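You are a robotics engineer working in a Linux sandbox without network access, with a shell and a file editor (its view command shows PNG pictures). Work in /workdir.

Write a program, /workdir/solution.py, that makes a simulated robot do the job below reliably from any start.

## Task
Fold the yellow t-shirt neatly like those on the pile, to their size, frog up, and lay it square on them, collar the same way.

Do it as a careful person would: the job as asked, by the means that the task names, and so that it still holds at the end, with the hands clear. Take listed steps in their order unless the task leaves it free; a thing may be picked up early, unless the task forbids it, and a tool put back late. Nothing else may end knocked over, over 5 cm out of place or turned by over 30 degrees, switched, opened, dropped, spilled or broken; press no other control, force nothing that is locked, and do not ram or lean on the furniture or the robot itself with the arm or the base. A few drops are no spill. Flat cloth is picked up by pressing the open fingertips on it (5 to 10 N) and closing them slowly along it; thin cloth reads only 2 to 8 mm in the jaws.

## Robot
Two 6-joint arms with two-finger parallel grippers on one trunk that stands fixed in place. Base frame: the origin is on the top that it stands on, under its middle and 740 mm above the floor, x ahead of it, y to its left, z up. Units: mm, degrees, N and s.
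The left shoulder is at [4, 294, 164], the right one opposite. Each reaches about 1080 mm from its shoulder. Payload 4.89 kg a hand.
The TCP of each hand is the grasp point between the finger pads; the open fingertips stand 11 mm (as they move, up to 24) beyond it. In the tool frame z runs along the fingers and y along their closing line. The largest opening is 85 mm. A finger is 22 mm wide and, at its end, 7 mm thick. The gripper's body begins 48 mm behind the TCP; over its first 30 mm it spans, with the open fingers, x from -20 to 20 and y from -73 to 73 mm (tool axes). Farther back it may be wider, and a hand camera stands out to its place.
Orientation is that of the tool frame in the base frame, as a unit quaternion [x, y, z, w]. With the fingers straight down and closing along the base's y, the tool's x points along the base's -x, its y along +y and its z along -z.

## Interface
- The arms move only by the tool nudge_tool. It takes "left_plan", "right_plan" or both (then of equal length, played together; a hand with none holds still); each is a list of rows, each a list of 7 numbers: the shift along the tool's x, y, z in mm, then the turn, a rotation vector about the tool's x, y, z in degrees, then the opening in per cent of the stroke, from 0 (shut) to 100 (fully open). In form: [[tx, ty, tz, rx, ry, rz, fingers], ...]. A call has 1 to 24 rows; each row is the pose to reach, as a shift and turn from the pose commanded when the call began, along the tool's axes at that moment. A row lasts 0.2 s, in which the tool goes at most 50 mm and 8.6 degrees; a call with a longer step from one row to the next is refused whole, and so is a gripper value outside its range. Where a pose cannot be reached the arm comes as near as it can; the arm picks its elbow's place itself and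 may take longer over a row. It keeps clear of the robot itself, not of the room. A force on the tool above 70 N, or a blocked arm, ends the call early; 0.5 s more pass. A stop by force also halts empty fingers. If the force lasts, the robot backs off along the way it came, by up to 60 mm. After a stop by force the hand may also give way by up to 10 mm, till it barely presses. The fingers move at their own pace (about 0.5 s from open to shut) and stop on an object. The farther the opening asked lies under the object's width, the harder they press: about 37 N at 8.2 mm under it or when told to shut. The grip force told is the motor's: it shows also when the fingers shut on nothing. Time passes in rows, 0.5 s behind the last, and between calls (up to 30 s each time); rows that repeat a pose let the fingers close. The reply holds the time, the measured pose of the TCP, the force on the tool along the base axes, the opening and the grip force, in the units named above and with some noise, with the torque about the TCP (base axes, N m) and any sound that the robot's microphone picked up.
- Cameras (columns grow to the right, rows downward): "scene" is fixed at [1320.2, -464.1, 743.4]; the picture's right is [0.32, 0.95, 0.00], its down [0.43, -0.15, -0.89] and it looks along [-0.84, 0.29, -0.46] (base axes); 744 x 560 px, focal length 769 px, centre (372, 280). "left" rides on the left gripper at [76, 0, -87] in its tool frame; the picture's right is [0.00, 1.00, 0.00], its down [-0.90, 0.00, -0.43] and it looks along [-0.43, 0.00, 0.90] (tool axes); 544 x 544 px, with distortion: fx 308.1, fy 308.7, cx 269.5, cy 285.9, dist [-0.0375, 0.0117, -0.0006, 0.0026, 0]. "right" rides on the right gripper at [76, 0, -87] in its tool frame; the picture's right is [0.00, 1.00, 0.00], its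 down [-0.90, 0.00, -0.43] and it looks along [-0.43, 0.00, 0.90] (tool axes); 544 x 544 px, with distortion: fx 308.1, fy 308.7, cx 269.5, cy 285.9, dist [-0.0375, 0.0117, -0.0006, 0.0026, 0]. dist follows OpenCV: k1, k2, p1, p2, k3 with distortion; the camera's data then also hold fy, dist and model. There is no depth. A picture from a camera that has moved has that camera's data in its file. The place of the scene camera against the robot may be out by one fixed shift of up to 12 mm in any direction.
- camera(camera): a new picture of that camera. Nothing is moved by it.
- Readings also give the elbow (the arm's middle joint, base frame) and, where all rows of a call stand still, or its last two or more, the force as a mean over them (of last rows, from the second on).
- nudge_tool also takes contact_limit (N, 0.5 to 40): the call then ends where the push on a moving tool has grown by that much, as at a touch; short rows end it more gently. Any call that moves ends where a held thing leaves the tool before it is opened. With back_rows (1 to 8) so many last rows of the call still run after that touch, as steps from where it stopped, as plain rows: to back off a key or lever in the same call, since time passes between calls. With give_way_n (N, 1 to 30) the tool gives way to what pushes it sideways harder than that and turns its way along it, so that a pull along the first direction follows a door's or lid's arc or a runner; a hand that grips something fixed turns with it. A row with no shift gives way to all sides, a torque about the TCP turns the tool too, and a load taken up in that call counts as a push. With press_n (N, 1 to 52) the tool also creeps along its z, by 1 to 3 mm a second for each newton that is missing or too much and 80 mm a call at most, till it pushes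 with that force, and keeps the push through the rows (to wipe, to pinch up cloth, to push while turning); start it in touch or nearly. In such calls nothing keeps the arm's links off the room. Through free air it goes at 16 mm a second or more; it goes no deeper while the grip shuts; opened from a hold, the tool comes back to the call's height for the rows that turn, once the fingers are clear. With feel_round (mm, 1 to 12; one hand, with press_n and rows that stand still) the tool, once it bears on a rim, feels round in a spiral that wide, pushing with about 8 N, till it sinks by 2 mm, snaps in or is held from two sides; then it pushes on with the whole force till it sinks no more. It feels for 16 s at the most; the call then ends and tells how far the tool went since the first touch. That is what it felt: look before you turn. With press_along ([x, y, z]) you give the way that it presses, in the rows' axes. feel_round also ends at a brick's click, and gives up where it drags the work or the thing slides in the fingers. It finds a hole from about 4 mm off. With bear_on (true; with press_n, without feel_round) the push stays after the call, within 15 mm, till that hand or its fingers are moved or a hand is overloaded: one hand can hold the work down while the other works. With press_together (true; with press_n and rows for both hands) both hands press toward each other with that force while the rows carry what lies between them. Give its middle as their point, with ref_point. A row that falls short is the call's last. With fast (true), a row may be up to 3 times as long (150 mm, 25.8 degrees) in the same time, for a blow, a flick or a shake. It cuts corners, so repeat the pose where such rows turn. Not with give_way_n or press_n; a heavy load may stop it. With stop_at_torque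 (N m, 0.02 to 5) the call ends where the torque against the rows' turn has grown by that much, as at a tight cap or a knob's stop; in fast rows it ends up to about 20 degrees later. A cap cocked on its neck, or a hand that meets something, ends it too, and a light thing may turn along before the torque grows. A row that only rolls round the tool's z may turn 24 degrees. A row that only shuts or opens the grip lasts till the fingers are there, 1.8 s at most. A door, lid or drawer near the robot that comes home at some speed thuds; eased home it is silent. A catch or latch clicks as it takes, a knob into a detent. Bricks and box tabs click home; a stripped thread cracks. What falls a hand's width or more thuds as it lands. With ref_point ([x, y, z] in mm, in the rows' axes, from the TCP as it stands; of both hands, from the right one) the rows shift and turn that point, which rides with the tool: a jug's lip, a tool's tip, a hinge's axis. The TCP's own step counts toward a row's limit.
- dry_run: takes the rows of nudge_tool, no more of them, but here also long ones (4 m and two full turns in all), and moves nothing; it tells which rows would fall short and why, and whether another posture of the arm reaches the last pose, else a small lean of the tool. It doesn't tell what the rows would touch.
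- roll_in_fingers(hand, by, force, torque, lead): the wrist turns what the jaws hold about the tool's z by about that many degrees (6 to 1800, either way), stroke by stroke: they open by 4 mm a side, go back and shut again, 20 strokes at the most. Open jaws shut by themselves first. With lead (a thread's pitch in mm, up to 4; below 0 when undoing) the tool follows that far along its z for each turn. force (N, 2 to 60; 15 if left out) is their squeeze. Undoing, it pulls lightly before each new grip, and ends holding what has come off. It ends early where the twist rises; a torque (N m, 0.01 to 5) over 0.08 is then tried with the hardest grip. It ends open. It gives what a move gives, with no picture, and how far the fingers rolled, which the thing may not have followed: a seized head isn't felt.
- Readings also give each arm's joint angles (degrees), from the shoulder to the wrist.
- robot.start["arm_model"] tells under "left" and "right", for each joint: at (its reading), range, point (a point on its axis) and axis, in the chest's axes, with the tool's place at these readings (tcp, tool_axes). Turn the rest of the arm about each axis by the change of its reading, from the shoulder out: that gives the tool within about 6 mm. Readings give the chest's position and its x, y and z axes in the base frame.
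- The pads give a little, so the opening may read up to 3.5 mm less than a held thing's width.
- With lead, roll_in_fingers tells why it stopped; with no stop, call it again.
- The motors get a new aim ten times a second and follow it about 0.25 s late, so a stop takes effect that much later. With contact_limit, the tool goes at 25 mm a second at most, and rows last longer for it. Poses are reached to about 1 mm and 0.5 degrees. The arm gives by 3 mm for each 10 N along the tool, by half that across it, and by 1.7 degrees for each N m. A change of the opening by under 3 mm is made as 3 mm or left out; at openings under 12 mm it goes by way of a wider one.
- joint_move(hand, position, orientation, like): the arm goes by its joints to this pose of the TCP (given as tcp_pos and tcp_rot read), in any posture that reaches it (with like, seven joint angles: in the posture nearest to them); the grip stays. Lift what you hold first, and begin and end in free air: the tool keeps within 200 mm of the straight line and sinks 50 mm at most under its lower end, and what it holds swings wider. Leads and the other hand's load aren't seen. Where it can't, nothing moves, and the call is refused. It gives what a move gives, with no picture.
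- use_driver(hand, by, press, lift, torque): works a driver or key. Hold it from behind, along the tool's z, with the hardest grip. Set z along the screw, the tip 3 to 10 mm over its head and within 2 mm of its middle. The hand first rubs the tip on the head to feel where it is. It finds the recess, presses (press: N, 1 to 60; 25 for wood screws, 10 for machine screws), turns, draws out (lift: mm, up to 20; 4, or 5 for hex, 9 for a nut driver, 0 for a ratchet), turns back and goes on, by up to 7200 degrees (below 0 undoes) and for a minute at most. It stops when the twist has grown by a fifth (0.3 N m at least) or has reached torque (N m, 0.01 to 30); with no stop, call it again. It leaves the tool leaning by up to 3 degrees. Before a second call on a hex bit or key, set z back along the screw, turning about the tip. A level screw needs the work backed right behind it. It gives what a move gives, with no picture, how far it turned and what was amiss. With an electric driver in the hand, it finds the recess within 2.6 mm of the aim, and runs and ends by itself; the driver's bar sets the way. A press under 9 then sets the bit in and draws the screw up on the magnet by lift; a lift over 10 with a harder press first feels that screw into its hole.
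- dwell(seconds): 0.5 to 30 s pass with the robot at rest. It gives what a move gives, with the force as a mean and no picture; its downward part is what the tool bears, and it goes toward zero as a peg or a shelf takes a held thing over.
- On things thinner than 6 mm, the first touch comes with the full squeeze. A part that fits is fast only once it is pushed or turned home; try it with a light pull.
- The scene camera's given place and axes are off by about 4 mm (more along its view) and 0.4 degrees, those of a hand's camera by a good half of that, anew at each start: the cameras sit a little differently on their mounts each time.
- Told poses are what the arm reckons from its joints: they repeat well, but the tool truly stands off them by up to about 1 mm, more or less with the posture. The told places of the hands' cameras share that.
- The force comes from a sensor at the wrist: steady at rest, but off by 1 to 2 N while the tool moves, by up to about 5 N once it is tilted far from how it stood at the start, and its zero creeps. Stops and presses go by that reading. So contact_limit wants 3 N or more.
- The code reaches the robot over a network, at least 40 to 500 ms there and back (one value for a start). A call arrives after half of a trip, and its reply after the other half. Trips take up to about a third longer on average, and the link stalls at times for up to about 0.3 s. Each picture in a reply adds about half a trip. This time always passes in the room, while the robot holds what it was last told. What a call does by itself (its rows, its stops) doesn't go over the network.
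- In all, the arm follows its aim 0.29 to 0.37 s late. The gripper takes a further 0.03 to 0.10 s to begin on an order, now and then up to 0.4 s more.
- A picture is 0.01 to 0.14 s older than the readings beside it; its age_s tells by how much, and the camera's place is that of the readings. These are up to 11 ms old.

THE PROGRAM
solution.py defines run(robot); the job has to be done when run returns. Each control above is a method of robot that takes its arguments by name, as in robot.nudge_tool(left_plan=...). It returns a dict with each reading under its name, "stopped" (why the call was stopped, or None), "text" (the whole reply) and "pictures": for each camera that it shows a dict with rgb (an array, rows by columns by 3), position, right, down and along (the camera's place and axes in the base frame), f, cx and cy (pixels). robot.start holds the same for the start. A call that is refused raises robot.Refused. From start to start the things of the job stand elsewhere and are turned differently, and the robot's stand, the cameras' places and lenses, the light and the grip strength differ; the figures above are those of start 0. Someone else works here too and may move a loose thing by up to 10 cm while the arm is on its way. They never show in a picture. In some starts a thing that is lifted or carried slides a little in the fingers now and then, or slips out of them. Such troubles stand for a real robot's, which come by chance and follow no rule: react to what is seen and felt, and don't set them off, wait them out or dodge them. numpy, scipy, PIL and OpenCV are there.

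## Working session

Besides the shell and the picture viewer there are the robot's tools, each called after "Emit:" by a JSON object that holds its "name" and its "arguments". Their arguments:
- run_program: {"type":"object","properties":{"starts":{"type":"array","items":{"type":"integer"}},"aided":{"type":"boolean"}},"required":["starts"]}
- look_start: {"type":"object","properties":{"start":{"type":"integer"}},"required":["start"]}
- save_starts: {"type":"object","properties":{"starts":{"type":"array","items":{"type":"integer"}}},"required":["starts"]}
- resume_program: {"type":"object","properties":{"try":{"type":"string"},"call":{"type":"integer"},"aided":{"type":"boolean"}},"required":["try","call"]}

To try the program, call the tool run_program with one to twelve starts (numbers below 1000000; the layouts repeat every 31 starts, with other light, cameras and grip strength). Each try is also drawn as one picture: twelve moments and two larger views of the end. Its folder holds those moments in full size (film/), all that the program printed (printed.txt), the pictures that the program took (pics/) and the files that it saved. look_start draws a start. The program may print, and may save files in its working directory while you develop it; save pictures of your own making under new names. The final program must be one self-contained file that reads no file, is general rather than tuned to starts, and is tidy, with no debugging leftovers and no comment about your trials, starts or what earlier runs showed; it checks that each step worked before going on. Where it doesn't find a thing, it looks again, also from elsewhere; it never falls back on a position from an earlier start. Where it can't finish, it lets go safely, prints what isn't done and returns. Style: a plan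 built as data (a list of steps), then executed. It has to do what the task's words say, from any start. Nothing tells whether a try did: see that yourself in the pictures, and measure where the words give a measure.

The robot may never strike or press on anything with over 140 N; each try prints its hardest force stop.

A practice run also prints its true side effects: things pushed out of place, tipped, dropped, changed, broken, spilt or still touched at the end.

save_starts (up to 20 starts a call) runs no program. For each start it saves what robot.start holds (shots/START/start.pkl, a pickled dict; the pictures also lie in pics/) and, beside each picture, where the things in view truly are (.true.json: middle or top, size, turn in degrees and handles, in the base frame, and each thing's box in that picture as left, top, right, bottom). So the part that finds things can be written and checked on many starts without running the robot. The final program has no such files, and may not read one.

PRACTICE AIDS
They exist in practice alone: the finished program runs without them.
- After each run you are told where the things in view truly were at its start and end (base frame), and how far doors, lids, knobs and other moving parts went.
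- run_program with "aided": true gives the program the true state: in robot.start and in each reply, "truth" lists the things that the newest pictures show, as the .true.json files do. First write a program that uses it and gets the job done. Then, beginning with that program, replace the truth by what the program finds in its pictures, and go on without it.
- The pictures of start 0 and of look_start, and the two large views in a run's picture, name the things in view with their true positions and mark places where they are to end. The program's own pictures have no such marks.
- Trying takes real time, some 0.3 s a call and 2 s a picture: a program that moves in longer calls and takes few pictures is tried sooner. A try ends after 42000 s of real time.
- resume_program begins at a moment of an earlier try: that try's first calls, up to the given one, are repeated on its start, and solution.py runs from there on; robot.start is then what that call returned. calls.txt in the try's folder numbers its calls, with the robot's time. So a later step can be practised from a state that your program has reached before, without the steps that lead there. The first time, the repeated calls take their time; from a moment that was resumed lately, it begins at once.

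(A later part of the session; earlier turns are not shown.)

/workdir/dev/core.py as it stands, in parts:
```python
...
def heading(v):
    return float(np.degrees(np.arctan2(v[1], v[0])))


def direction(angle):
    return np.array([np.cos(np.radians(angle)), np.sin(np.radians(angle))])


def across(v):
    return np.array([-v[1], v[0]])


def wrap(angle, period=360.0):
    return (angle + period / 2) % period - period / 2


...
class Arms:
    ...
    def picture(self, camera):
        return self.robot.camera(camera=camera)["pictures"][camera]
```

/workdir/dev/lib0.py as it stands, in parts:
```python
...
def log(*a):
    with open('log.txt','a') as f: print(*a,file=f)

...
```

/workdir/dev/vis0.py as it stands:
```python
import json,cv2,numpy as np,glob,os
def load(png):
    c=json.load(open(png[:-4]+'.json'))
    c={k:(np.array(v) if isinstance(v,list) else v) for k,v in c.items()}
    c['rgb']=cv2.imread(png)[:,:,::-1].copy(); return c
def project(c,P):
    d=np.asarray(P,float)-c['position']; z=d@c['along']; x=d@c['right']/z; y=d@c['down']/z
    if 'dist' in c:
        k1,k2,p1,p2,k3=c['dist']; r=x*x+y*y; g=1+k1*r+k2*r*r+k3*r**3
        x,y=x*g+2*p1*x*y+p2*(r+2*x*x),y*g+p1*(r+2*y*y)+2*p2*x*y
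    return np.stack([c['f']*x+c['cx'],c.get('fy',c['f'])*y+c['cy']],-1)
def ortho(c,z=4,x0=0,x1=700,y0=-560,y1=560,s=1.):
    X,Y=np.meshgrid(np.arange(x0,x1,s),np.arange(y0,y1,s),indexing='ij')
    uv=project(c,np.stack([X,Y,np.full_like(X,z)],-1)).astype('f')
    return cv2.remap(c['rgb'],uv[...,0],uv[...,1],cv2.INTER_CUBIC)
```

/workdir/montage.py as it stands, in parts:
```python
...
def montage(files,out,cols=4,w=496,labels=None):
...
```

```bash
cd /workdir; ls runs/006_start0 runs/006_start0/pics; cat runs/006_start0/calls.txt; cat runs/006_start0/log.txt | cut -c1-330; cat montage.py; ls shots/0 shots/0/pics; cat shots/0/pics/*scene.true.json
```

```text
runs/006_start0:
calls.txt
film
film.png
log.txt
pics
printed.txt
solution.py

runs/006_start0/pics:
000_left.json
000_left.png
000_right.json
000_right.png
000_scene.json
000_scene.png
002_right.json
002_right.png
003_left.json
003_left.png
009_scene.json
009_scene.png
013_right.json
013_right.png
014_left.json
014_left.png
021_left.json
021_left.png
022_right.json
022_right.png
023_scene.json
023_scene.png
026_right.json
026_right.png
027_left.json
027_left.png
029_scene.json
029_scene.png
1 2.4 s nudge_tool
2 2.5 s camera
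3 2.7 s camera
4 5.4 s nudge_tool
5 10.1 s nudge_tool
6 14.2 s nudge_tool
7 14.4 s camera
8 19.3 s nudge_tool
9 21.6 s nudge_tool
10 21.8 s camera
11 21.9 s camera
12 24.7 s nudge_tool
13 32.8 s nudge_tool
14 35.7 s nudge_tool
15 38.2 s nudge_tool
16 38.3 s camera
17 38.5 s camera
18 38.7 s camera
19 41.0 s nudge_tool
20 43.5 s nudge_tool
21 43.7 s camera
22 43.8 s camera
23 44.0 s camera
wall 1798425225.3972797
  t=2.4 real=5.7 right at [ 399.9 -199.8  429.7] err [-0.1  0.2 -0.3] F [0.4, 0.5, -1.0] w 85.2 gf 0.0 q [11.7, -5.0, 0.0, 80.0, 60.5, 87.1, 11.5] stop None
  t=2.4 real=5.7 left at [379.4 230.2 400.2] err [-0.6  0.2  0.2] F [0.6, 0.0, -0.3] w 85.2 gf 0.2 q [8.1, -10.3, 0.0, 88.9, 63.8, 87.9, 8.0] stop None
PIC right {"name": "yellow t-shirt", "centre": [414.0, -74.0, 26.0], "corners": [[291.0, -18.0, 8.0], [416.0, -189.0, 8.0], [531.0, -73.0, 5.0], [450.0, 20.0, 31.0]], "top_z": 73.0, "own_corners": [[395.0, -73.0, 1.0], [445.0, -117.0, 1.0], [477.0, -145.0, 5.0], [329.0, -24.0, 1.0]], "lies_open": 0.24, "neck": [450.0, -183.0, 1.
PIC left {"name": "yellow t-shirt", "centre": [414.0, -74.0, 26.0], "corners": [[291.0, -18.0, 8.0], [416.0, -189.0, 8.0], [531.0, -73.0, 5.0], [450.0, 20.0, 31.0]], "top_z": 73.0, "own_corners": [[395.0, -73.0, 1.0], [445.0, -117.0, 1.0], [477.0, -145.0, 5.0], [329.0, -24.0, 1.0]], "lies_open": 0.24, "neck": [450.0, -183.0, 1.0
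  t=5.4 real=17.3 right at [311.6 -27.6  37.8] err [-0.4  0.4 -0.2] F [-0.1, -0.3, 0.7] w 38.4 gf 0.2 q [40.7, 12.7, 0.0, 126.9, 139.4, 90.1, 75.6] stop None
  t=10.1 real=199.9 right at [313.  -27.4  28.5] err [ 1.   0.6 -9.5] F [0.2, 0.8, 7.4] w 3.6 gf 26.5 q [40.5, 13.9, 0.0, 127.5, 141.5, 90.0, 75.3] stop None
  t=14.2 real=166.4 right at [ 399.2 -330.   538. ] err [-0.8  0.  -2. ] F [0.3, -0.1, -0.6] w 3.6 gf 26.3 q [-7.6, -14.8, 0.0, 73.2, 58.2, 90.0, 27.6] stop None
PIC scene {"name": "yellow t-shirt", "centre": [420.0, -339.0, 313.0], "corners": [[371.0, -406.0, 280.0], [450.0, -401.0, 222.0], [474.0, -273.0, 100.0], [400.0, -248.0, 180.0]], "top_z": 539.0, "own_corners": [[371.0, -343.0, 247.0], [464.0, -279.0, 99.0], [450.0, -360.0, 114.0], [388.0, -349.0, 508.0]], "lies_open": 0.11, "ne
  t=19.3 real=211.2 right at [398.9   8.8 117.2] err [-1.1 -1.2 -2.8] F [-0.1, -0.1, -0.5] w 42.8 gf 0.1 q [37.5, 14.2, 0.0, 109.4, 123.4, 90.0, 72.8] stop None
  t=21.6 real=6.6 right at [ 398.9 -200.3  427.1] err [-1.1 -0.3 -2.9] F [-0.2, 0.5, -1.0] w 85.2 gf 0.2 q [11.5, -5.4, 0.0, 80.8, 60.9, 86.7, 11.4] stop None
  t=21.6 real=6.6 left at [380.1 230.1 400. ] err [0.1 0.1 0. ] F [0.9, 0.1, -0.5] w 85.2 gf 0.0 q [8.2, -10.1, 0.0, 88.8, 63.7, 87.9, 8.0] stop None
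PIC right {"name": "yellow t-shirt", "centre": [429.0, -208.0, 18.0], "corners": [[373.0, -368.0, 11.0], [461.0, -399.0, 20.0], [404.0, 10.0, 12.0], [383.0, 21.0, 7.0]], "top_z": 53.0, "own_corners": [[377.0, -236.0, 3.0], [466.0, -281.0, 2.0], [453.0, -390.0, 1.0], [378.0, -26.0, 16.0]], "lies_open": 0.32, "neck": [359.0, -218.
PIC left {"name": "yellow t-shirt", "centre": [429.0, -208.0, 18.0], "corners": [[373.0, -368.0, 11.0], [461.0, -399.0, 20.0], [404.0, 10.0, 12.0], [383.0, 21.0, 7.0]], "top_z": 53.0, "own_corners": [[377.0, -236.0, 3.0], [466.0, -281.0, 2.0], [453.0, -390.0, 1.0], [378.0, -26.0, 16.0]], "lies_open": 0.32, "neck": [359.0, -218.0
  t=24.7 real=33.8 left at [381.1 -37.9  38.6] err [-0.1 -0.3  0.6] F [-0.6, 0.1, 0.2] w 38.0 gf 0.0 q [41.1, 22.7, 0.0, 112.0, 134.7, 90.0, 52.8] stop None
  t=24.7 real=33.8 right at [ 448.8 -378.9   36. ] err [-2.6 -0.8 -2. ] F [-0.2, -0.8, 0.2] w 38.8 gf 0.1 q [-14.0, 3.8, 0.0, 138.4, 141.9, 90.1, -25.3] stop None
  t=32.8 real=544.4 left at [381.4 -37.7  26.7] err [  0.2  -0.1 -11.3] F [0.2, 0.4, 7.0] w 2.8 gf 15.1 q [41.1, 23.9, 0.0, 112.6, 136.6, 90.1, 52.9] stop None
  t=32.8 real=544.4 right at [ 449.3 -379.    29. ] err [-2.1 -0.9 -9. ] F [0.8, -0.4, 6.3] w 2.4 gf 11.8 q [-14.0, 5.0, 0.0, 138.9, 143.8, 90.1, -25.4] stop None
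  t=35.7 real=122.7 left at [351.7  34.2 437.2] err [ 1.7  0.3 -2.8] F [-0.2, 0.1, -0.9] w 2.4 gf 14.5 q [36.8, -2.2, 0.0, 78.8, 76.5, 89.9, 36.5] stop None
  t=35.7 real=122.7 right at [ 350.4 -314.3  437.7] err [ 0.4 -0.4 -2.3] F [-0.5, 0.2, -0.4] w 2.0 gf 11.4 q [-5.8, -26.4, 0.0, 96.2, 69.6, 89.9, -5.8] stop None
  t=38.2 real=73.1 left at [351.7  74.2 436.9] err [ 1.7 -0.8 -3.1] F [-0.3, -0.6, -0.8] w 2.4 gf 14.7 q [32.5, -6.5, 0.0, 82.8, 76.1, 89.9, 32.2] stop None
  t=38.2 real=73.1 right at [ 350.9 -355.8  437.6] err [ 0.9 -0.8 -2.4] F [-0.2, 0.4, -0.3] w 2.4 gf 11.7 q [-14.5, -27.9, 0.0, 96.9, 68.7, 89.8, -14.3] stop None
PIC left {"name": "yellow t-shirt", "centre": [353.0, -154.0, 299.0], "corners": [[320.0, -367.0, 418.0], [360.0, -367.0, 394.0], [377.0, 74.0, 414.0], [338.0, 76.0, 400.0]], "top_z": 423.0, "own_corners": [[340.0, -24.0, 84.0], [340.0, -309.0, 103.0], [339.0, -372.0, 395.0], [350.0, 75.0, 412.0]], "lies_open": 0.17, "neck": [32
PIC right {"name": "yellow t-shirt", "centre": [353.0, -154.0, 299.0], "corners": [[320.0, -367.0, 418.0], [361.0, -367.0, 395.0], [377.0, 74.0, 414.0], [338.0, 76.0, 400.0]], "top_z": 423.0, "own_corners": [[340.0, -24.0, 84.0], [339.0, -309.0, 103.0], [339.0, -372.0, 394.0], [350.0, 75.0, 412.0]], "lies_open": 0.18, "neck": [3
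PIC scene {"name": "yellow t-shirt", "centre": [353.0, -154.0, 299.0], "corners": [[320.0, -367.0, 418.0], [361.0, -367.0, 395.0], [377.0, 74.0, 414.0], [338.0, 76.0, 400.0]], "top_z": 423.0, "own_corners": [[341.0, -24.0, 84.0], [339.0, -309.0, 103.0], [339.0, -372.0, 394.0], [350.0, 75.0, 412.0]], "lies_open": 0.18, "neck": [3
  t=41.0 real=56.0 left at [243.8  61.4 413.3] err [-276.2  -11.6  293.3] F [-0.6, 0.4, -0.3] w 2.4 gf 14.1 q [43.5, -13.9, 0.0, 92.2, 78.0, 90.2, 43.3] stop stopped in row 5 (left hand): the arm was blocked (forearm on something outside); the commanded pose is now the measured one
  t=41.0 real=56.0 right at [ 239.9 -354.6  415.6] err [-280.1   -1.6  295.6] F [0.2, 0.0, -0.6] w 2.0 gf 11.0 q [-25.3, -45.7, 0.0, 105.6, 59.8, 89.6, -25.2] stop stopped in row 5 (left hand): the arm was blocked (forearm on something outside); the commanded pose is now the measured one
  t=43.5 real=30.2 right at [ 400.2 -201.1  430.3] err [ 0.2 -1.1  0.3] F [0.0, 0.3, -0.8] w 84.8 gf 0.0 q [11.4, -5.0, 0.0, 79.9, 60.2, 86.8, 11.0] stop None
  t=43.5 real=30.2 left at [379.9 230.6 400.4] err [-0.1  0.6  0.4] F [-0.1, -0.3, -0.1] w 84.8 gf 0.1 q [8.0, -10.3, 0.0, 88.9, 63.8, 87.8, 7.5] stop None
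PIC right {"name": "yellow t-shirt", "centre": [228.0, -130.0, 20.0], "corners": [[182.0, -333.0, 8.0], [240.0, -339.0, 2.0], [262.0, 92.0, 2.0], [218.0, 108.0, 11.0]], "top_z": 59.0, "own_corners": [[239.0, -12.0, 1.0], [218.0, -266.0, 3.0], [238.0, -339.0, 12.0], [218.0, 108.0, 11.0]], "lies_open": 0.3, "neck": [191.0, -133.0,
PIC left {"name": "yellow t-shirt", "centre": [228.0, -130.0, 20.0], "corners": [[182.0, -333.0, 8.0], [240.0, -339.0, 2.0], [262.0, 92.0, 2.0], [218.0, 108.0, 11.0]], "top_z": 59.0, "own_corners": [[239.0, -12.0, 1.0], [218.0, -266.0, 3.0], [238.0, -339.0, 12.0], [218.0, 108.0, 11.0]], "lies_open": 0.3, "neck": [191.0, -133.0, 
PIC scene {"name": "yellow t-shirt", "centre": [228.0, -130.0, 20.0], "corners": [[182.0, -333.0, 8.0], [240.0, -339.0, 2.0], [262.0, 92.0, 2.0], [218.0, 108.0, 11.0]], "top_z": 59.0, "own_corners": [[239.0, -12.0, 1.0], [218.0, -266.0, 3.0], [238.0, -339.0, 12.0], [218.0, 108.0, 11.0]], "lies_open": 0.3, "neck": [191.0, -133.0,
wall 1798426725.722425
import sys,cv2,numpy as np
def montage(files,out,cols=4,w=496,labels=None):
    ims=[]
    for i,f in enumerate(files):
        im=cv2.imread(f) if isinstance(f,str) else f
        im=cv2.resize(im,(w,int(im.shape[0]*w/im.shape[1])),interpolation=cv2.INTER_AREA)
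        l=labels[i] if labels else (f[-28:] if isinstance(f,str) else str(i))
        cv2.putText(im,l,(4,14),0,0.45,(0,0,255),1)
        ims.append(im)
    h=max(i.shape[0] for i in ims)
    ims=[np.pad(i,((0,h-i.shape[0]),(0,0),(0,0))) for i in ims]
    while len(ims)%cols: ims.append(np.zeros_like(ims[0]))
    cv2.imwrite(out,np.vstack([np.hstack(ims[i:i+cols]) for i in range(0,len(ims),cols)]))
if __name__=='__main__':
    montage(sys.argv[4:],sys.argv[1],int(sys.argv[2]),int(sys.argv[3]))
shots/0:
pics
start.pkl

shots/0/pics:
000_left.json
000_left.png
000_left.true.json
000_right.json
000_right.png
000_right.true.json
000_scene.json
000_scene.png
000_scene.true.json
{"time_s": 0.0, "things": [{"name": "yellow t-shirt", "centre": [414.0, -74.0, 26.0], "corners": [[291.0, -18.0, 8.0], [416.0, -189.0, 8.0], [531.0, -73.0, 5.0], [450.0, 20.0, 31.0]], "top_z": 73.0, "own_corners": [[395.0, -73.0, 1.0], [445.0, -117.0, 1.0], [477.0, -145.0, 5.0], [329.0, -24.0, 1.0]], "lies_open": 0.24, "neck": [450.0, -183.0, 1.0], "box": [357, 357, 493, 463]}, {"name": "empty portion cup", "centre": [534.0, -584.0, 15.0], "size": [42.0, 41.0, 30.0], "yaw": 90.0, "tilt": 0, "foot_top_z": [0.0, 30.0], "box": [64, 521, 102, 560]}, {"name": "empty portion cup", "centre": [590.0, -610.0, 15.0], "size": [42.0, 41.0, 30.0], "yaw": 90.0, "tilt": 0, "foot_top_z": [0.0, 30.0]}, {"name": "empty portion cup", "centre": [450.0, -616.0, 15.0], "size": [42.0, 41.0, 30.0], "yaw": 90.0, "tilt": 0, "foot_top_z": [0.0, 30.0], "box": [40, 483, 76, 519]}, {"name": "empty baking case", "centre": [580.0, -720.0, 15.0], "size": [77.0, 75.0, 29.0], "yaw": 90.0, "tilt": 0, "foot_top_z": [0.0, 29.0]}, {"name": "empty baking case", "centre": [488.0, -706.0, 15.0], "size": [77.0, 75.0, 29.0], "yaw": 90.0, "tilt":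 0, "foot_top_z": [0.0, 29.0], "box": [0, 511, 14, 555]}, {"name": "sprinkle dish", "centre": [320.0, -620.0, 23.0], "size": [90.0, 88.0, 46.0], "yaw": 90.0, "tilt": 0, "foot_top_z": [0.0, 46.0], "box": [22, 409, 91, 471]}]}
```

```bash
cd /workdir; ls runs/006_*/pics/*.png | wc -l; for d in runs/006_*; do echo $d $(ls $d/pics/*.png | xargs -n1 basename | tr '\n' ' '); done; python3 montage.py view/a.png 4 480 runs/006_start0/pics/{000_scene,002_right,003_left,009_scene,013_right,014_left,021_left,023_scene}.png
```

```text
138
runs/006_start0 000_left.png 000_right.png 000_scene.png 002_right.png 003_left.png 009_scene.png 013_right.png 014_left.png 021_left.png 022_right.png 023_scene.png 026_right.png 027_left.png 029_scene.png
runs/006_start1 000_left.png 000_right.png 000_scene.png 002_left.png 003_right.png 009_scene.png 013_left.png 014_right.png 022_left.png 023_right.png 024_scene.png 027_left.png 028_right.png 030_scene.png
runs/006_start10 000_left.png 000_right.png 000_scene.png 002_right.png 003_left.png 008_scene.png 012_right.png 013_left.png 019_left.png 021_right.png 022_scene.png 025_right.png 026_left.png 027_scene.png
runs/006_start11 000_left.png 000_right.png 000_scene.png 002_right.png 003_left.png 009_scene.png 013_right.png 014_left.png
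runs/006_start18 000_left.png 000_right.png 000_scene.png 002_right.png 003_left.png 009_scene.png 013_right.png 014_left.png 022_left.png 023_right.png 024_scene.png 028_right.png 029_left.png 030_scene.png
runs/006_start21 000_left.png 000_right.png 000_scene.png 002_left.png 003_right.png 009_scene.png 013_left.png 014_right.png 021_left.png 022_right.png 023_scene.png 026_left.png 027_right.png 028_scene.png
runs/006_start22 000_left.png 000_right.png 000_scene.png 002_left.png 003_right.png 009_scene.png 013_left.png 014_right.png 021_left.png 022_right.png 023_scene.png 026_left.png 027_right.png 028_scene.png
runs/006_start24 000_left.png 000_right.png 000_scene.png 002_left.png 003_right.png 008_scene.png 012_left.png 013_right.png
runs/006_start3 000_left.png 000_right.png 000_scene.png 002_right.png 003_left.png 009_scene.png 013_right.png 014_left.png
runs/006_start4 000_left.png 000_right.png 000_scene.png 002_right.png 003_left.png 008_scene.png 012_right.png 013_left.png
runs/006_start6 000_left.png 000_right.png 000_scene.png 002_right.png 003_left.png 009_scene.png 013_right.png 014_left.png 021_left.png 022_right.png 023_scene.png 026_right.png 027_left.png 028_scene.png
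runs/006_start8 000_left.png 000_right.png 000_scene.png 002_right.png 003_left.png 009_scene.png 013_right.png 014_left.png
```

View /workdir/view/a.png

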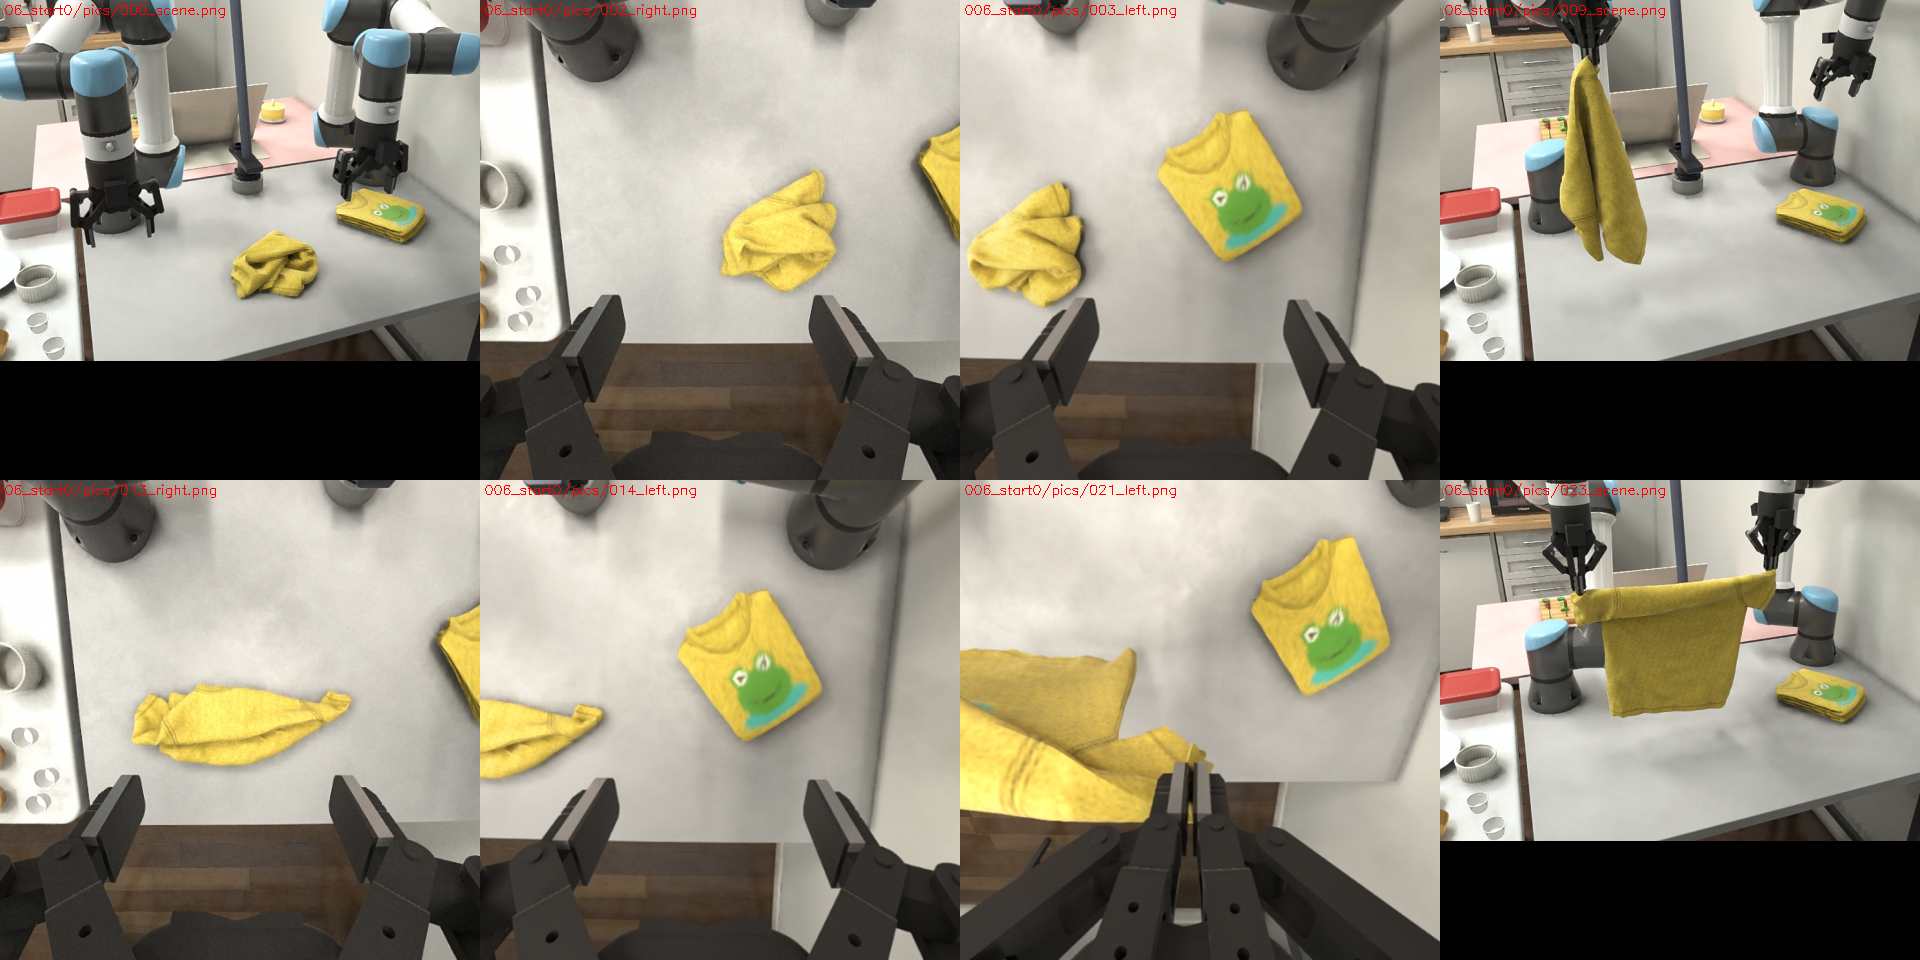

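```bash
cd /workdir; cat > /tmp/m.py <<'E'
import sys,glob; sys.path[:0]=['/workdir','/workdir/dev']
from vis0 import *; from montage import montage
ims=[];lab=[]
for d in sorted(glob.glob('runs/006_*')):
    f=sorted(glob.glob(d+'/pics/*.png'))
    if len(f)<14: continue
    for g in (f[6],f[-3]):
        ims.append(ortho(load(g))[:,:,::-1].copy()); lab.append(g[5:])
    ims.append(cv2.imread(f[10])); lab.append(f[10][5:])
montage(ims,'view/a.png',3,560,lab)
E
python3 /tmp/m.py
```

```text
(no output)
```

View /workdir/view/a.png

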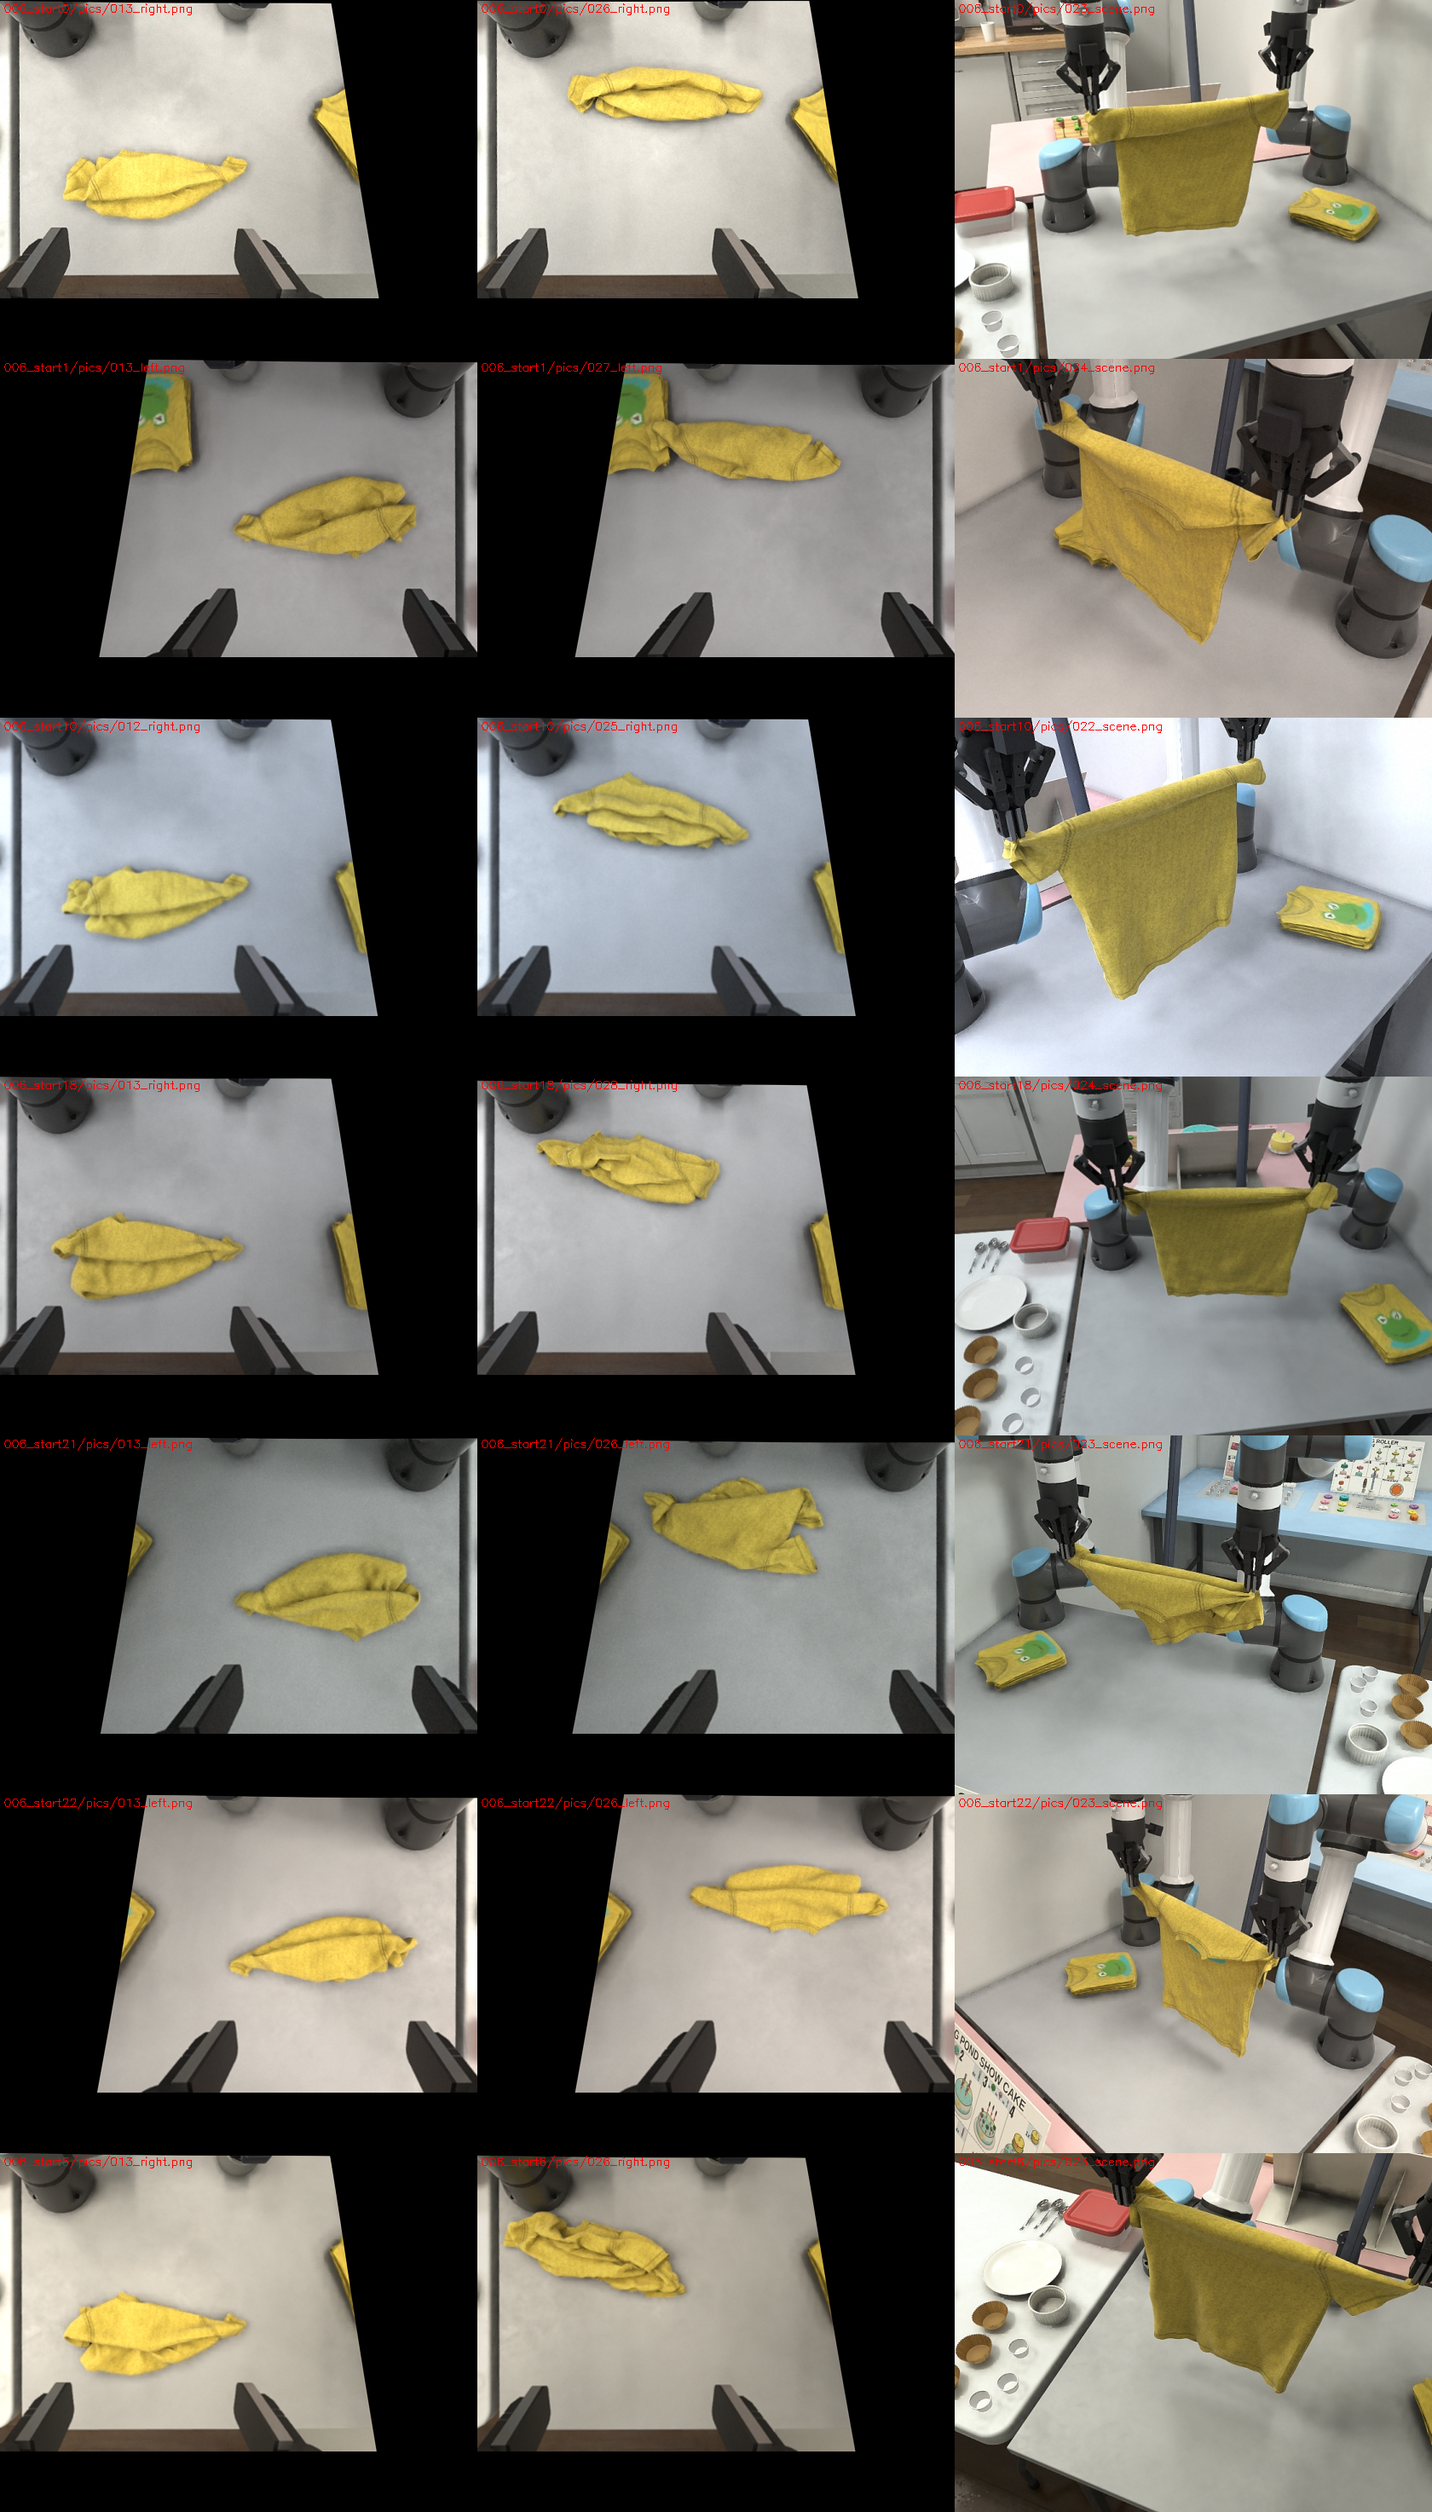

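```bash
cd /workdir; cat > dev/vision.py <<'E'


# ---------------------------------------------------------------- vision

PX = 2.0
ORIGIN = np.array([-20.0, -540.0])
GRID = ORIGIN + PX * np.stack(np.meshgrid(np.arange(410), np.arange(540), indexing="ij"), -1)


def sample(image, points, outside=0.0):
    return ndimage.map_coordinates(image.astype(np.float32), np.moveaxis((points - ORIGIN) / PX, -1, 0),
                                   order=1, cval=outside)


def paint(polygon):
    mask = np.zeros(GRID.shape[:2], np.uint8)
    cv2.fillPoly(mask, [np.round((polygon - ORIGIN) / PX)[:, ::-1].astype(np.int32)], 1)
    return mask > 0


def grow(mask, mm):
    return cv2.distanceTransform((~mask).astype(np.uint8), cv2.DIST_L2, 5) * PX <= mm


def pieces(mask, least):
    """The connected parts of a mask that cover at least so many square millimetres, largest first."""
    labels, _ = ndimage.label(mask)
    areas = np.bincount(labels.ravel())[1:] * PX ** 2
    return [labels == i + 1 for i in np.argsort(-areas) if areas[i] >= least]


class TopView:
    """A hand camera's picture laid out on a level plane, with the colours taken relative to the table's."""

    def __init__(self, picture, height):
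        self.eye, self.height = np.array(picture["position"], float), height
        rays = np.dstack([GRID, np.full(GRID.shape[:2], height)]) - self.eye
        depth = np.maximum(rays @ picture["along"], 1.0)
        u, v = rays @ picture["right"] / depth, rays @ picture["down"] / depth
        k1, k2, p1, p2, k3 = picture.get("dist", np.zeros(5))
        r = u * u + v * v
        gain = 1 + r * (k1 + r * (k2 + r * k3))
        column = picture["f"] * (u * gain + 2 * p1 * u * v + p2 * (r + 2 * u * u)) + picture["cx"]
        row = picture.get("fy", picture["f"]) * (v * gain + p1 * (r + 2 * v * v) + 2 * p2 * u * v) + picture["cy"]
        image = np.asarray(picture["rgb"], np.float32)
        fingers = (v > 0.12) & ((np.abs(u) > 0.28) | (v > 0.55))
        self.seen = (r < 2) & (row > 1) & (column > 1) & (column < image.shape[1] - 2) & ~fingers
        rgb = cv2.remap(image, column.astype(np.float32), row.astype(np.float32), cv2.INTER_LINEAR) + 1
        middle = rgb[self.seen & (np.abs(GRID[..., 0] - 330) < 200) & (np.abs(GRID[..., 1]) < 480)]
        blueness = middle[:, 2] / middle.sum(1)
        self.colour = rgb / np.median(middle[blueness > np.percentile(blueness, 85) - 0.04], axis=0)
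        red, green, blue = cv2.GaussianBlur(self.colour, (0, 0), 0.7).transpose(2, 0, 1)
        yellow = (blue < 0.7 * green) & (green > 0.76 * red) & (green - blue > 0.14)
        self.frog = self.seen & (green > 1.2 * red) & (green > 1.25 * blue) & (green > 0.3)
        water = grow(self.frog, 30) & (green > 1.2 * red)
        cloth = self.seen & (yellow | self.frog | water) & (GRID[..., 0] > 10) & (np.abs(GRID[..., 1]) < 530)
        self.cloth = ndimage.binary_fill_holes(ndimage.binary_closing(ndimage.binary_opening(cloth), iterations=2))

    def shifted(self, points, height):
        """Where points that stand at another height show in this view."""
        return self.eye[:2] + (points - self.eye[:2]) * (self.eye[2] - self.height) / (self.eye[2] - height)

    def placed(self, points, height):
        """Where points of this view are if they stand at another height."""
        return self.eye[:2] + (points - self.eye[:2]) * (self.eye[2] - height) / (self.eye[2] - self.height)

    def shows_all_of(self, mask):
        return bool(self.seen[grow(mask, 5)].all())

    def far_edge(self):
        """How far ahead the bare table reaches."""
        bare = self.seen & ~grow(self.cloth, 25) & (np.abs(GRID[..., 1]) < 440)
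        shade = np.log(cv2.GaussianBlur(self.colour, (0, 0), 1.0) + 0.02)
        step = np.abs(shade[6:] - shade[:-6]).max(-1) > 0.13
        both = bare[6:] & bare[:-6]
        edge = ((step & both).sum(1) > 0.75 * both.sum(1)) & (both.sum(1) > 25) & (GRID[3:-3, 0, 0] > 420)
        return float(GRID[3:-3, 0, 0][edge][0]) + 5 if edge.any() else float(GRID[bare][:, 0].max())


@dataclass
class Box:
    """A rectangle: its middle, the heading of its collar end, and its size along and across that."""
    middle: np.ndarray
    angle: float
    length: float
    width: float
    height: float = 0.0

    def point(self, along, aside=0.0):
        axis = direction(self.angle)
        return self.middle + np.multiply.outer(along, axis) + np.multiply.outer(aside, across(axis))

    def local(self, points):
        axis = direction(self.angle)
        return (points - self.middle) @ np.stack([axis, across(axis)], 1)

    def corners(self, margin=0.0):
        return self.point(np.array([1, 1, -1, -1]) * (self.length / 2 + margin),
                          np.array([1, -1, -1, 1]) * (self.width / 2 + margin))

    def distance(self, points):
        over = np.abs(self.local(points)) - [self.length / 2, self.width / 2]
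        return np.linalg.norm(np.maximum(over, 0), axis=-1) + np.minimum(over.max(-1), 0)


def outline(mask):
    contours, _ = cv2.findContours(mask.astype(np.uint8), cv2.RETR_EXTERNAL, cv2.CHAIN_APPROX_NONE)
    return ORIGIN + PX * max(contours, key=len)[:, 0, ::-1]


def fit_box(view, mask, toward, height):
    """The rectangle of a folded shirt whose top is at this height, with its collar end roughly toward a heading."""
    rim = view.placed(outline(mask), height)
    eye = view.eye[:2]

    def sides(angle):
        normals = np.array([direction(angle + 90 * k) for k in range(4)])
        reach = rim @ normals.T
        return normals, reach, np.percentile(reach, 92, axis=0)

    def misfit(angle):
        _, reach, ends = sides(angle)
        return np.minimum(np.abs(reach - ends).min(1), 8).mean()

    angle = min(np.arange(toward - 44, toward + 45), key=misfit)
    normals, _, ends = sides(angle)
    beyond = np.maximum(normals @ eye - ends, 0)
    ends = ends + PX / 2 - beyond * height / (view.eye[2] - height)
    middle = normals[0] * (ends[0] - ends[2]) / 2 + normals[1] * (ends[1] - ends[3]) / 2
    return Box(middle, float(wrap(angle)), ends[0] + ends[2], ends[1] + ends[3], height)


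def frog_middle(view, mask):
    frogs = pieces(view.frog & mask, 1500)
    return GRID[frogs[0]].mean(0) if frogs else None


def find_pile(view, height):
    """The squarest piece of cloth that shows a frog."""
    found = []
    for mask in pieces(view.cloth, 20000):
        frog = frog_middle(view, mask)
        if frog is not None and view.shows_all_of(mask):
            box = fit_box(view, mask, heading(GRID[mask].mean(0) - frog), height)
            found.append((np.abs(box.distance(view.placed(outline(mask), height))).mean(), box, view.placed(frog, height)))
    found = sorted((entry for entry in found if entry[0] < 8), key=lambda entry: entry[0])
    return found[0][1:] if found else None
E
cat > dev/ld.py <<'E'
import sys,glob,json,pickle,os,time; sys.path[:0]=['/workdir','/workdir/dev']
from vis0 import load, ortho
from montage import montage
def src(*names):
    g={}
    import types
    m=types.ModuleType('sol'); sys.modules['sol']=m
    exec(compile(''.join(open('/workdir/dev/'+n).read() for n in names),'sol','exec'),m.__dict__)
    return m
E
cat > /tmp/t.py <<'E'
import sys; sys.path.insert(0,'/workdir/dev')
from ld import *
import numpy as np, cv2
np.set_printoptions(precision=1,suppress=True)
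S=src('core.py','vision.py')
ims=[];lab=[]
for d in sorted(glob.glob('runs/006_*')):
    n=int(d.split('start')[1]); f=sorted(glob.glob(d+'/pics/*.png'))
    tr=[t for g in glob.glob(f'shots/{n}/pics/*.true.json') for t in json.load(open(g))['things'] if t['name'].startswith('folded')]
    tr=max(tr,key=lambda t:t['centre'][2]) if tr else None
    for g in (f[3],f[4],f[7]):
        t0=time.time(); v=S.TopView(load(g),4.); t1=time.time(); p=S.find_pile(v,42.); e=v.far_edge()
        print(g[5:],'%.2f %.2f'%(t1-t0,time.time()-t1),'edge',e, p and (p[0].middle,round(p[0].angle,1),round(p[0].length),round(p[0].width),p[0].local(p[1])), tr and (tr['centre'],tr['yaw']+90))
        if g!=f[7]:
            im=np.clip(v.colour[:,:,::-1]*150,0,255).astype('u1').copy(); im[~v.seen]//=2
            for m,c in((v.cloth,(0,0,255)),(v.frog,(255,0,0))):
                cv2.drawContours(im,cv2.findContours(m.astype('u1'),cv2.RETR_LIST,1)[0],-1,c,1)
            ims.append(im); lab.append(g[5:])
montage(ims,'view/a.png',4,480,lab)
E
python3 /tmp/t.py
```

```text
006_start0/pics/002_right.png 0.06 0.01 edge 643.0 None None
006_start0/pics/003_left.png 0.04 0.03 edge 647.0 (array([307.2, 285.5]), -146.1, 209, 176, array([-44.2,   0.1])) None
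006_start0/pics/014_left.png 0.04 0.02 edge 647.0 (array([307.1, 285.8]), -145.7, 210, 176, array([-44.1,   1.2])) None
006_start1/pics/002_left.png 0.04 0.02 edge 705.0 None None
006_start1/pics/003_right.png 0.04 0.02 edge 701.0 (array([ 163.2, -189.6]), 2.5, 202, 180, array([-43.8,   2.8])) None
006_start1/pics/014_right.png 0.04 0.02 edge 701.0 (array([ 162.9, -187.9]), 0.4, 203, 180, array([-43.7,  -0.5])) None
006_start10/pics/002_right.png 0.04 0.01 edge 643.0 None ([424.0, 325.0, 31.0], 199.0)
006_start10/pics/003_left.png 0.04 0.02 edge 639.0 None ([424.0, 325.0, 31.0], 199.0)
006_start10/pics/013_left.png 0.03 0.02 edge 639.0 None ([424.0, 325.0, 31.0], 199.0)
006_start11/pics/002_right.png 0.04 0.01 edge 649.0 None ([403.0, 326.0, 31.0], 196.0)
006_start11/pics/003_left.png 0.03 0.02 edge 645.0 None ([403.0, 326.0, 31.0], 196.0)
006_start11/pics/014_left.png 0.03 0.02 edge 643.0 None ([403.0, 326.0, 31.0], 196.0)
006_start18/pics/002_right.png 0.04 0.01 edge 645.0 None ([415.0, 320.0, 31.0], 193.0)
006_start18/pics/003_left.png 0.04 0.02 edge 645.0 None ([415.0, 320.0, 31.0], 193.0)
006_start18/pics/014_left.png 0.04 0.02 edge 645.0 None ([415.0, 320.0, 31.0], 193.0)
006_start21/pics/002_left.png 0.04 0.01 edge 703.0 None None
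006_start21/pics/003_right.png 0.04 0.02 edge 697.0 (array([ 286.5, -324.3]), -31.3, 210, 174, array([-42.4,   3. ])) None
006_start21/pics/014_right.png 0.04 0.02 edge 697.0 (array([ 286.8, -324. ]), -32.0, 210, 174, array([-43.1,   2.8])) None
006_start22/pics/002_left.png 0.04 0.01 edge 701.0 None None
006_start22/pics/003_right.png 0.04 0.02 edge 707.0 (array([ 322.8, -313.1]), -31.4, 214, 178, array([-42.1,   2. ])) None
006_start22/pics/014_right.png 0.04 0.02 edge 707.0 (array([ 322.9, -313.1]), -31.3, 214, 177, array([-42.2,   2.1])) None
006_start24/pics/002_left.png 0.04 0.01 edge 705.0 None None
006_start24/pics/003_right.png 0.04 0.03 edge 705.0 (array([ 253.7, -267.8]), 7.3, 210, 179, array([-44.7,   1.4])) None
006_start24/pics/013_right.png 0.04 0.03 edge 705.0 (array([ 254.2, -268.7]), 9.2, 210, 180, array([-44.7,   4. ])) None
006_start3/pics/002_right.png 0.04 0.01 edge 645.0 None ([342.0, 301.0, 31.0], 160.0)
006_start3/pics/003_left.png 0.04 0.03 edge 643.0 (array([345.5, 298.1]), 161.1, 211, 177, array([-42.8,   2.2])) ([342.0, 301.0, 31.0], 160.0)
006_start3/pics/014_left.png 0.04 0.03 edge 643.0 (array([345.2, 298. ]), 160.8, 211, 177, array([-45.5,   2.2])) ([342.0, 301.0, 31.0], 160.0)
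006_start4/pics/002_right.png 0.04 0.01 edge 645.0 None ([309.0, 293.0, 31.0], 162.0)
006_start4/pics/003_left.png 0.04 0.02 edge 639.0 (array([313.6, 289.6]), 161.8, 209, 175, array([-43.6,   0.2])) ([309.0, 293.0, 31.0], 162.0)
006_start4/pics/013_left.png 0.04 0.02 edge 639.0 (array([313.4, 288.9]), 160.8, 208, 176, array([-45.3,  -0.3])) ([309.0, 293.0, 31.0], 162.0)
006_start6/pics/002_right.png 0.04 0.01 edge 645.0 None None
006_start6/pics/003_left.png 0.04 0.02 edge 643.0 (array([283.7, 313.3]), -157.9, 210, 176, array([-43.7,   0.5])) None
006_start6/pics/014_left.png 0.04 0.02 edge 643.0 (array([283.8, 313.3]), -157.8, 210, 175, array([-43.9,   0.6])) None
006_start8/pics/002_right.png 0.03 0.01 edge 647.0 None ([374.0, 317.0, 31.0], 198.0)
006_start8/pics/003_left.png 0.04 0.02 edge 643.0 None ([374.0, 317.0, 31.0], 198.0)
006_start8/pics/014_left.png 0.03 0.02 edge 643.0 None ([374.0, 317.0, 31.0], 198.0)sol:301: RuntimeWarning: overflow encountered in multiply
```

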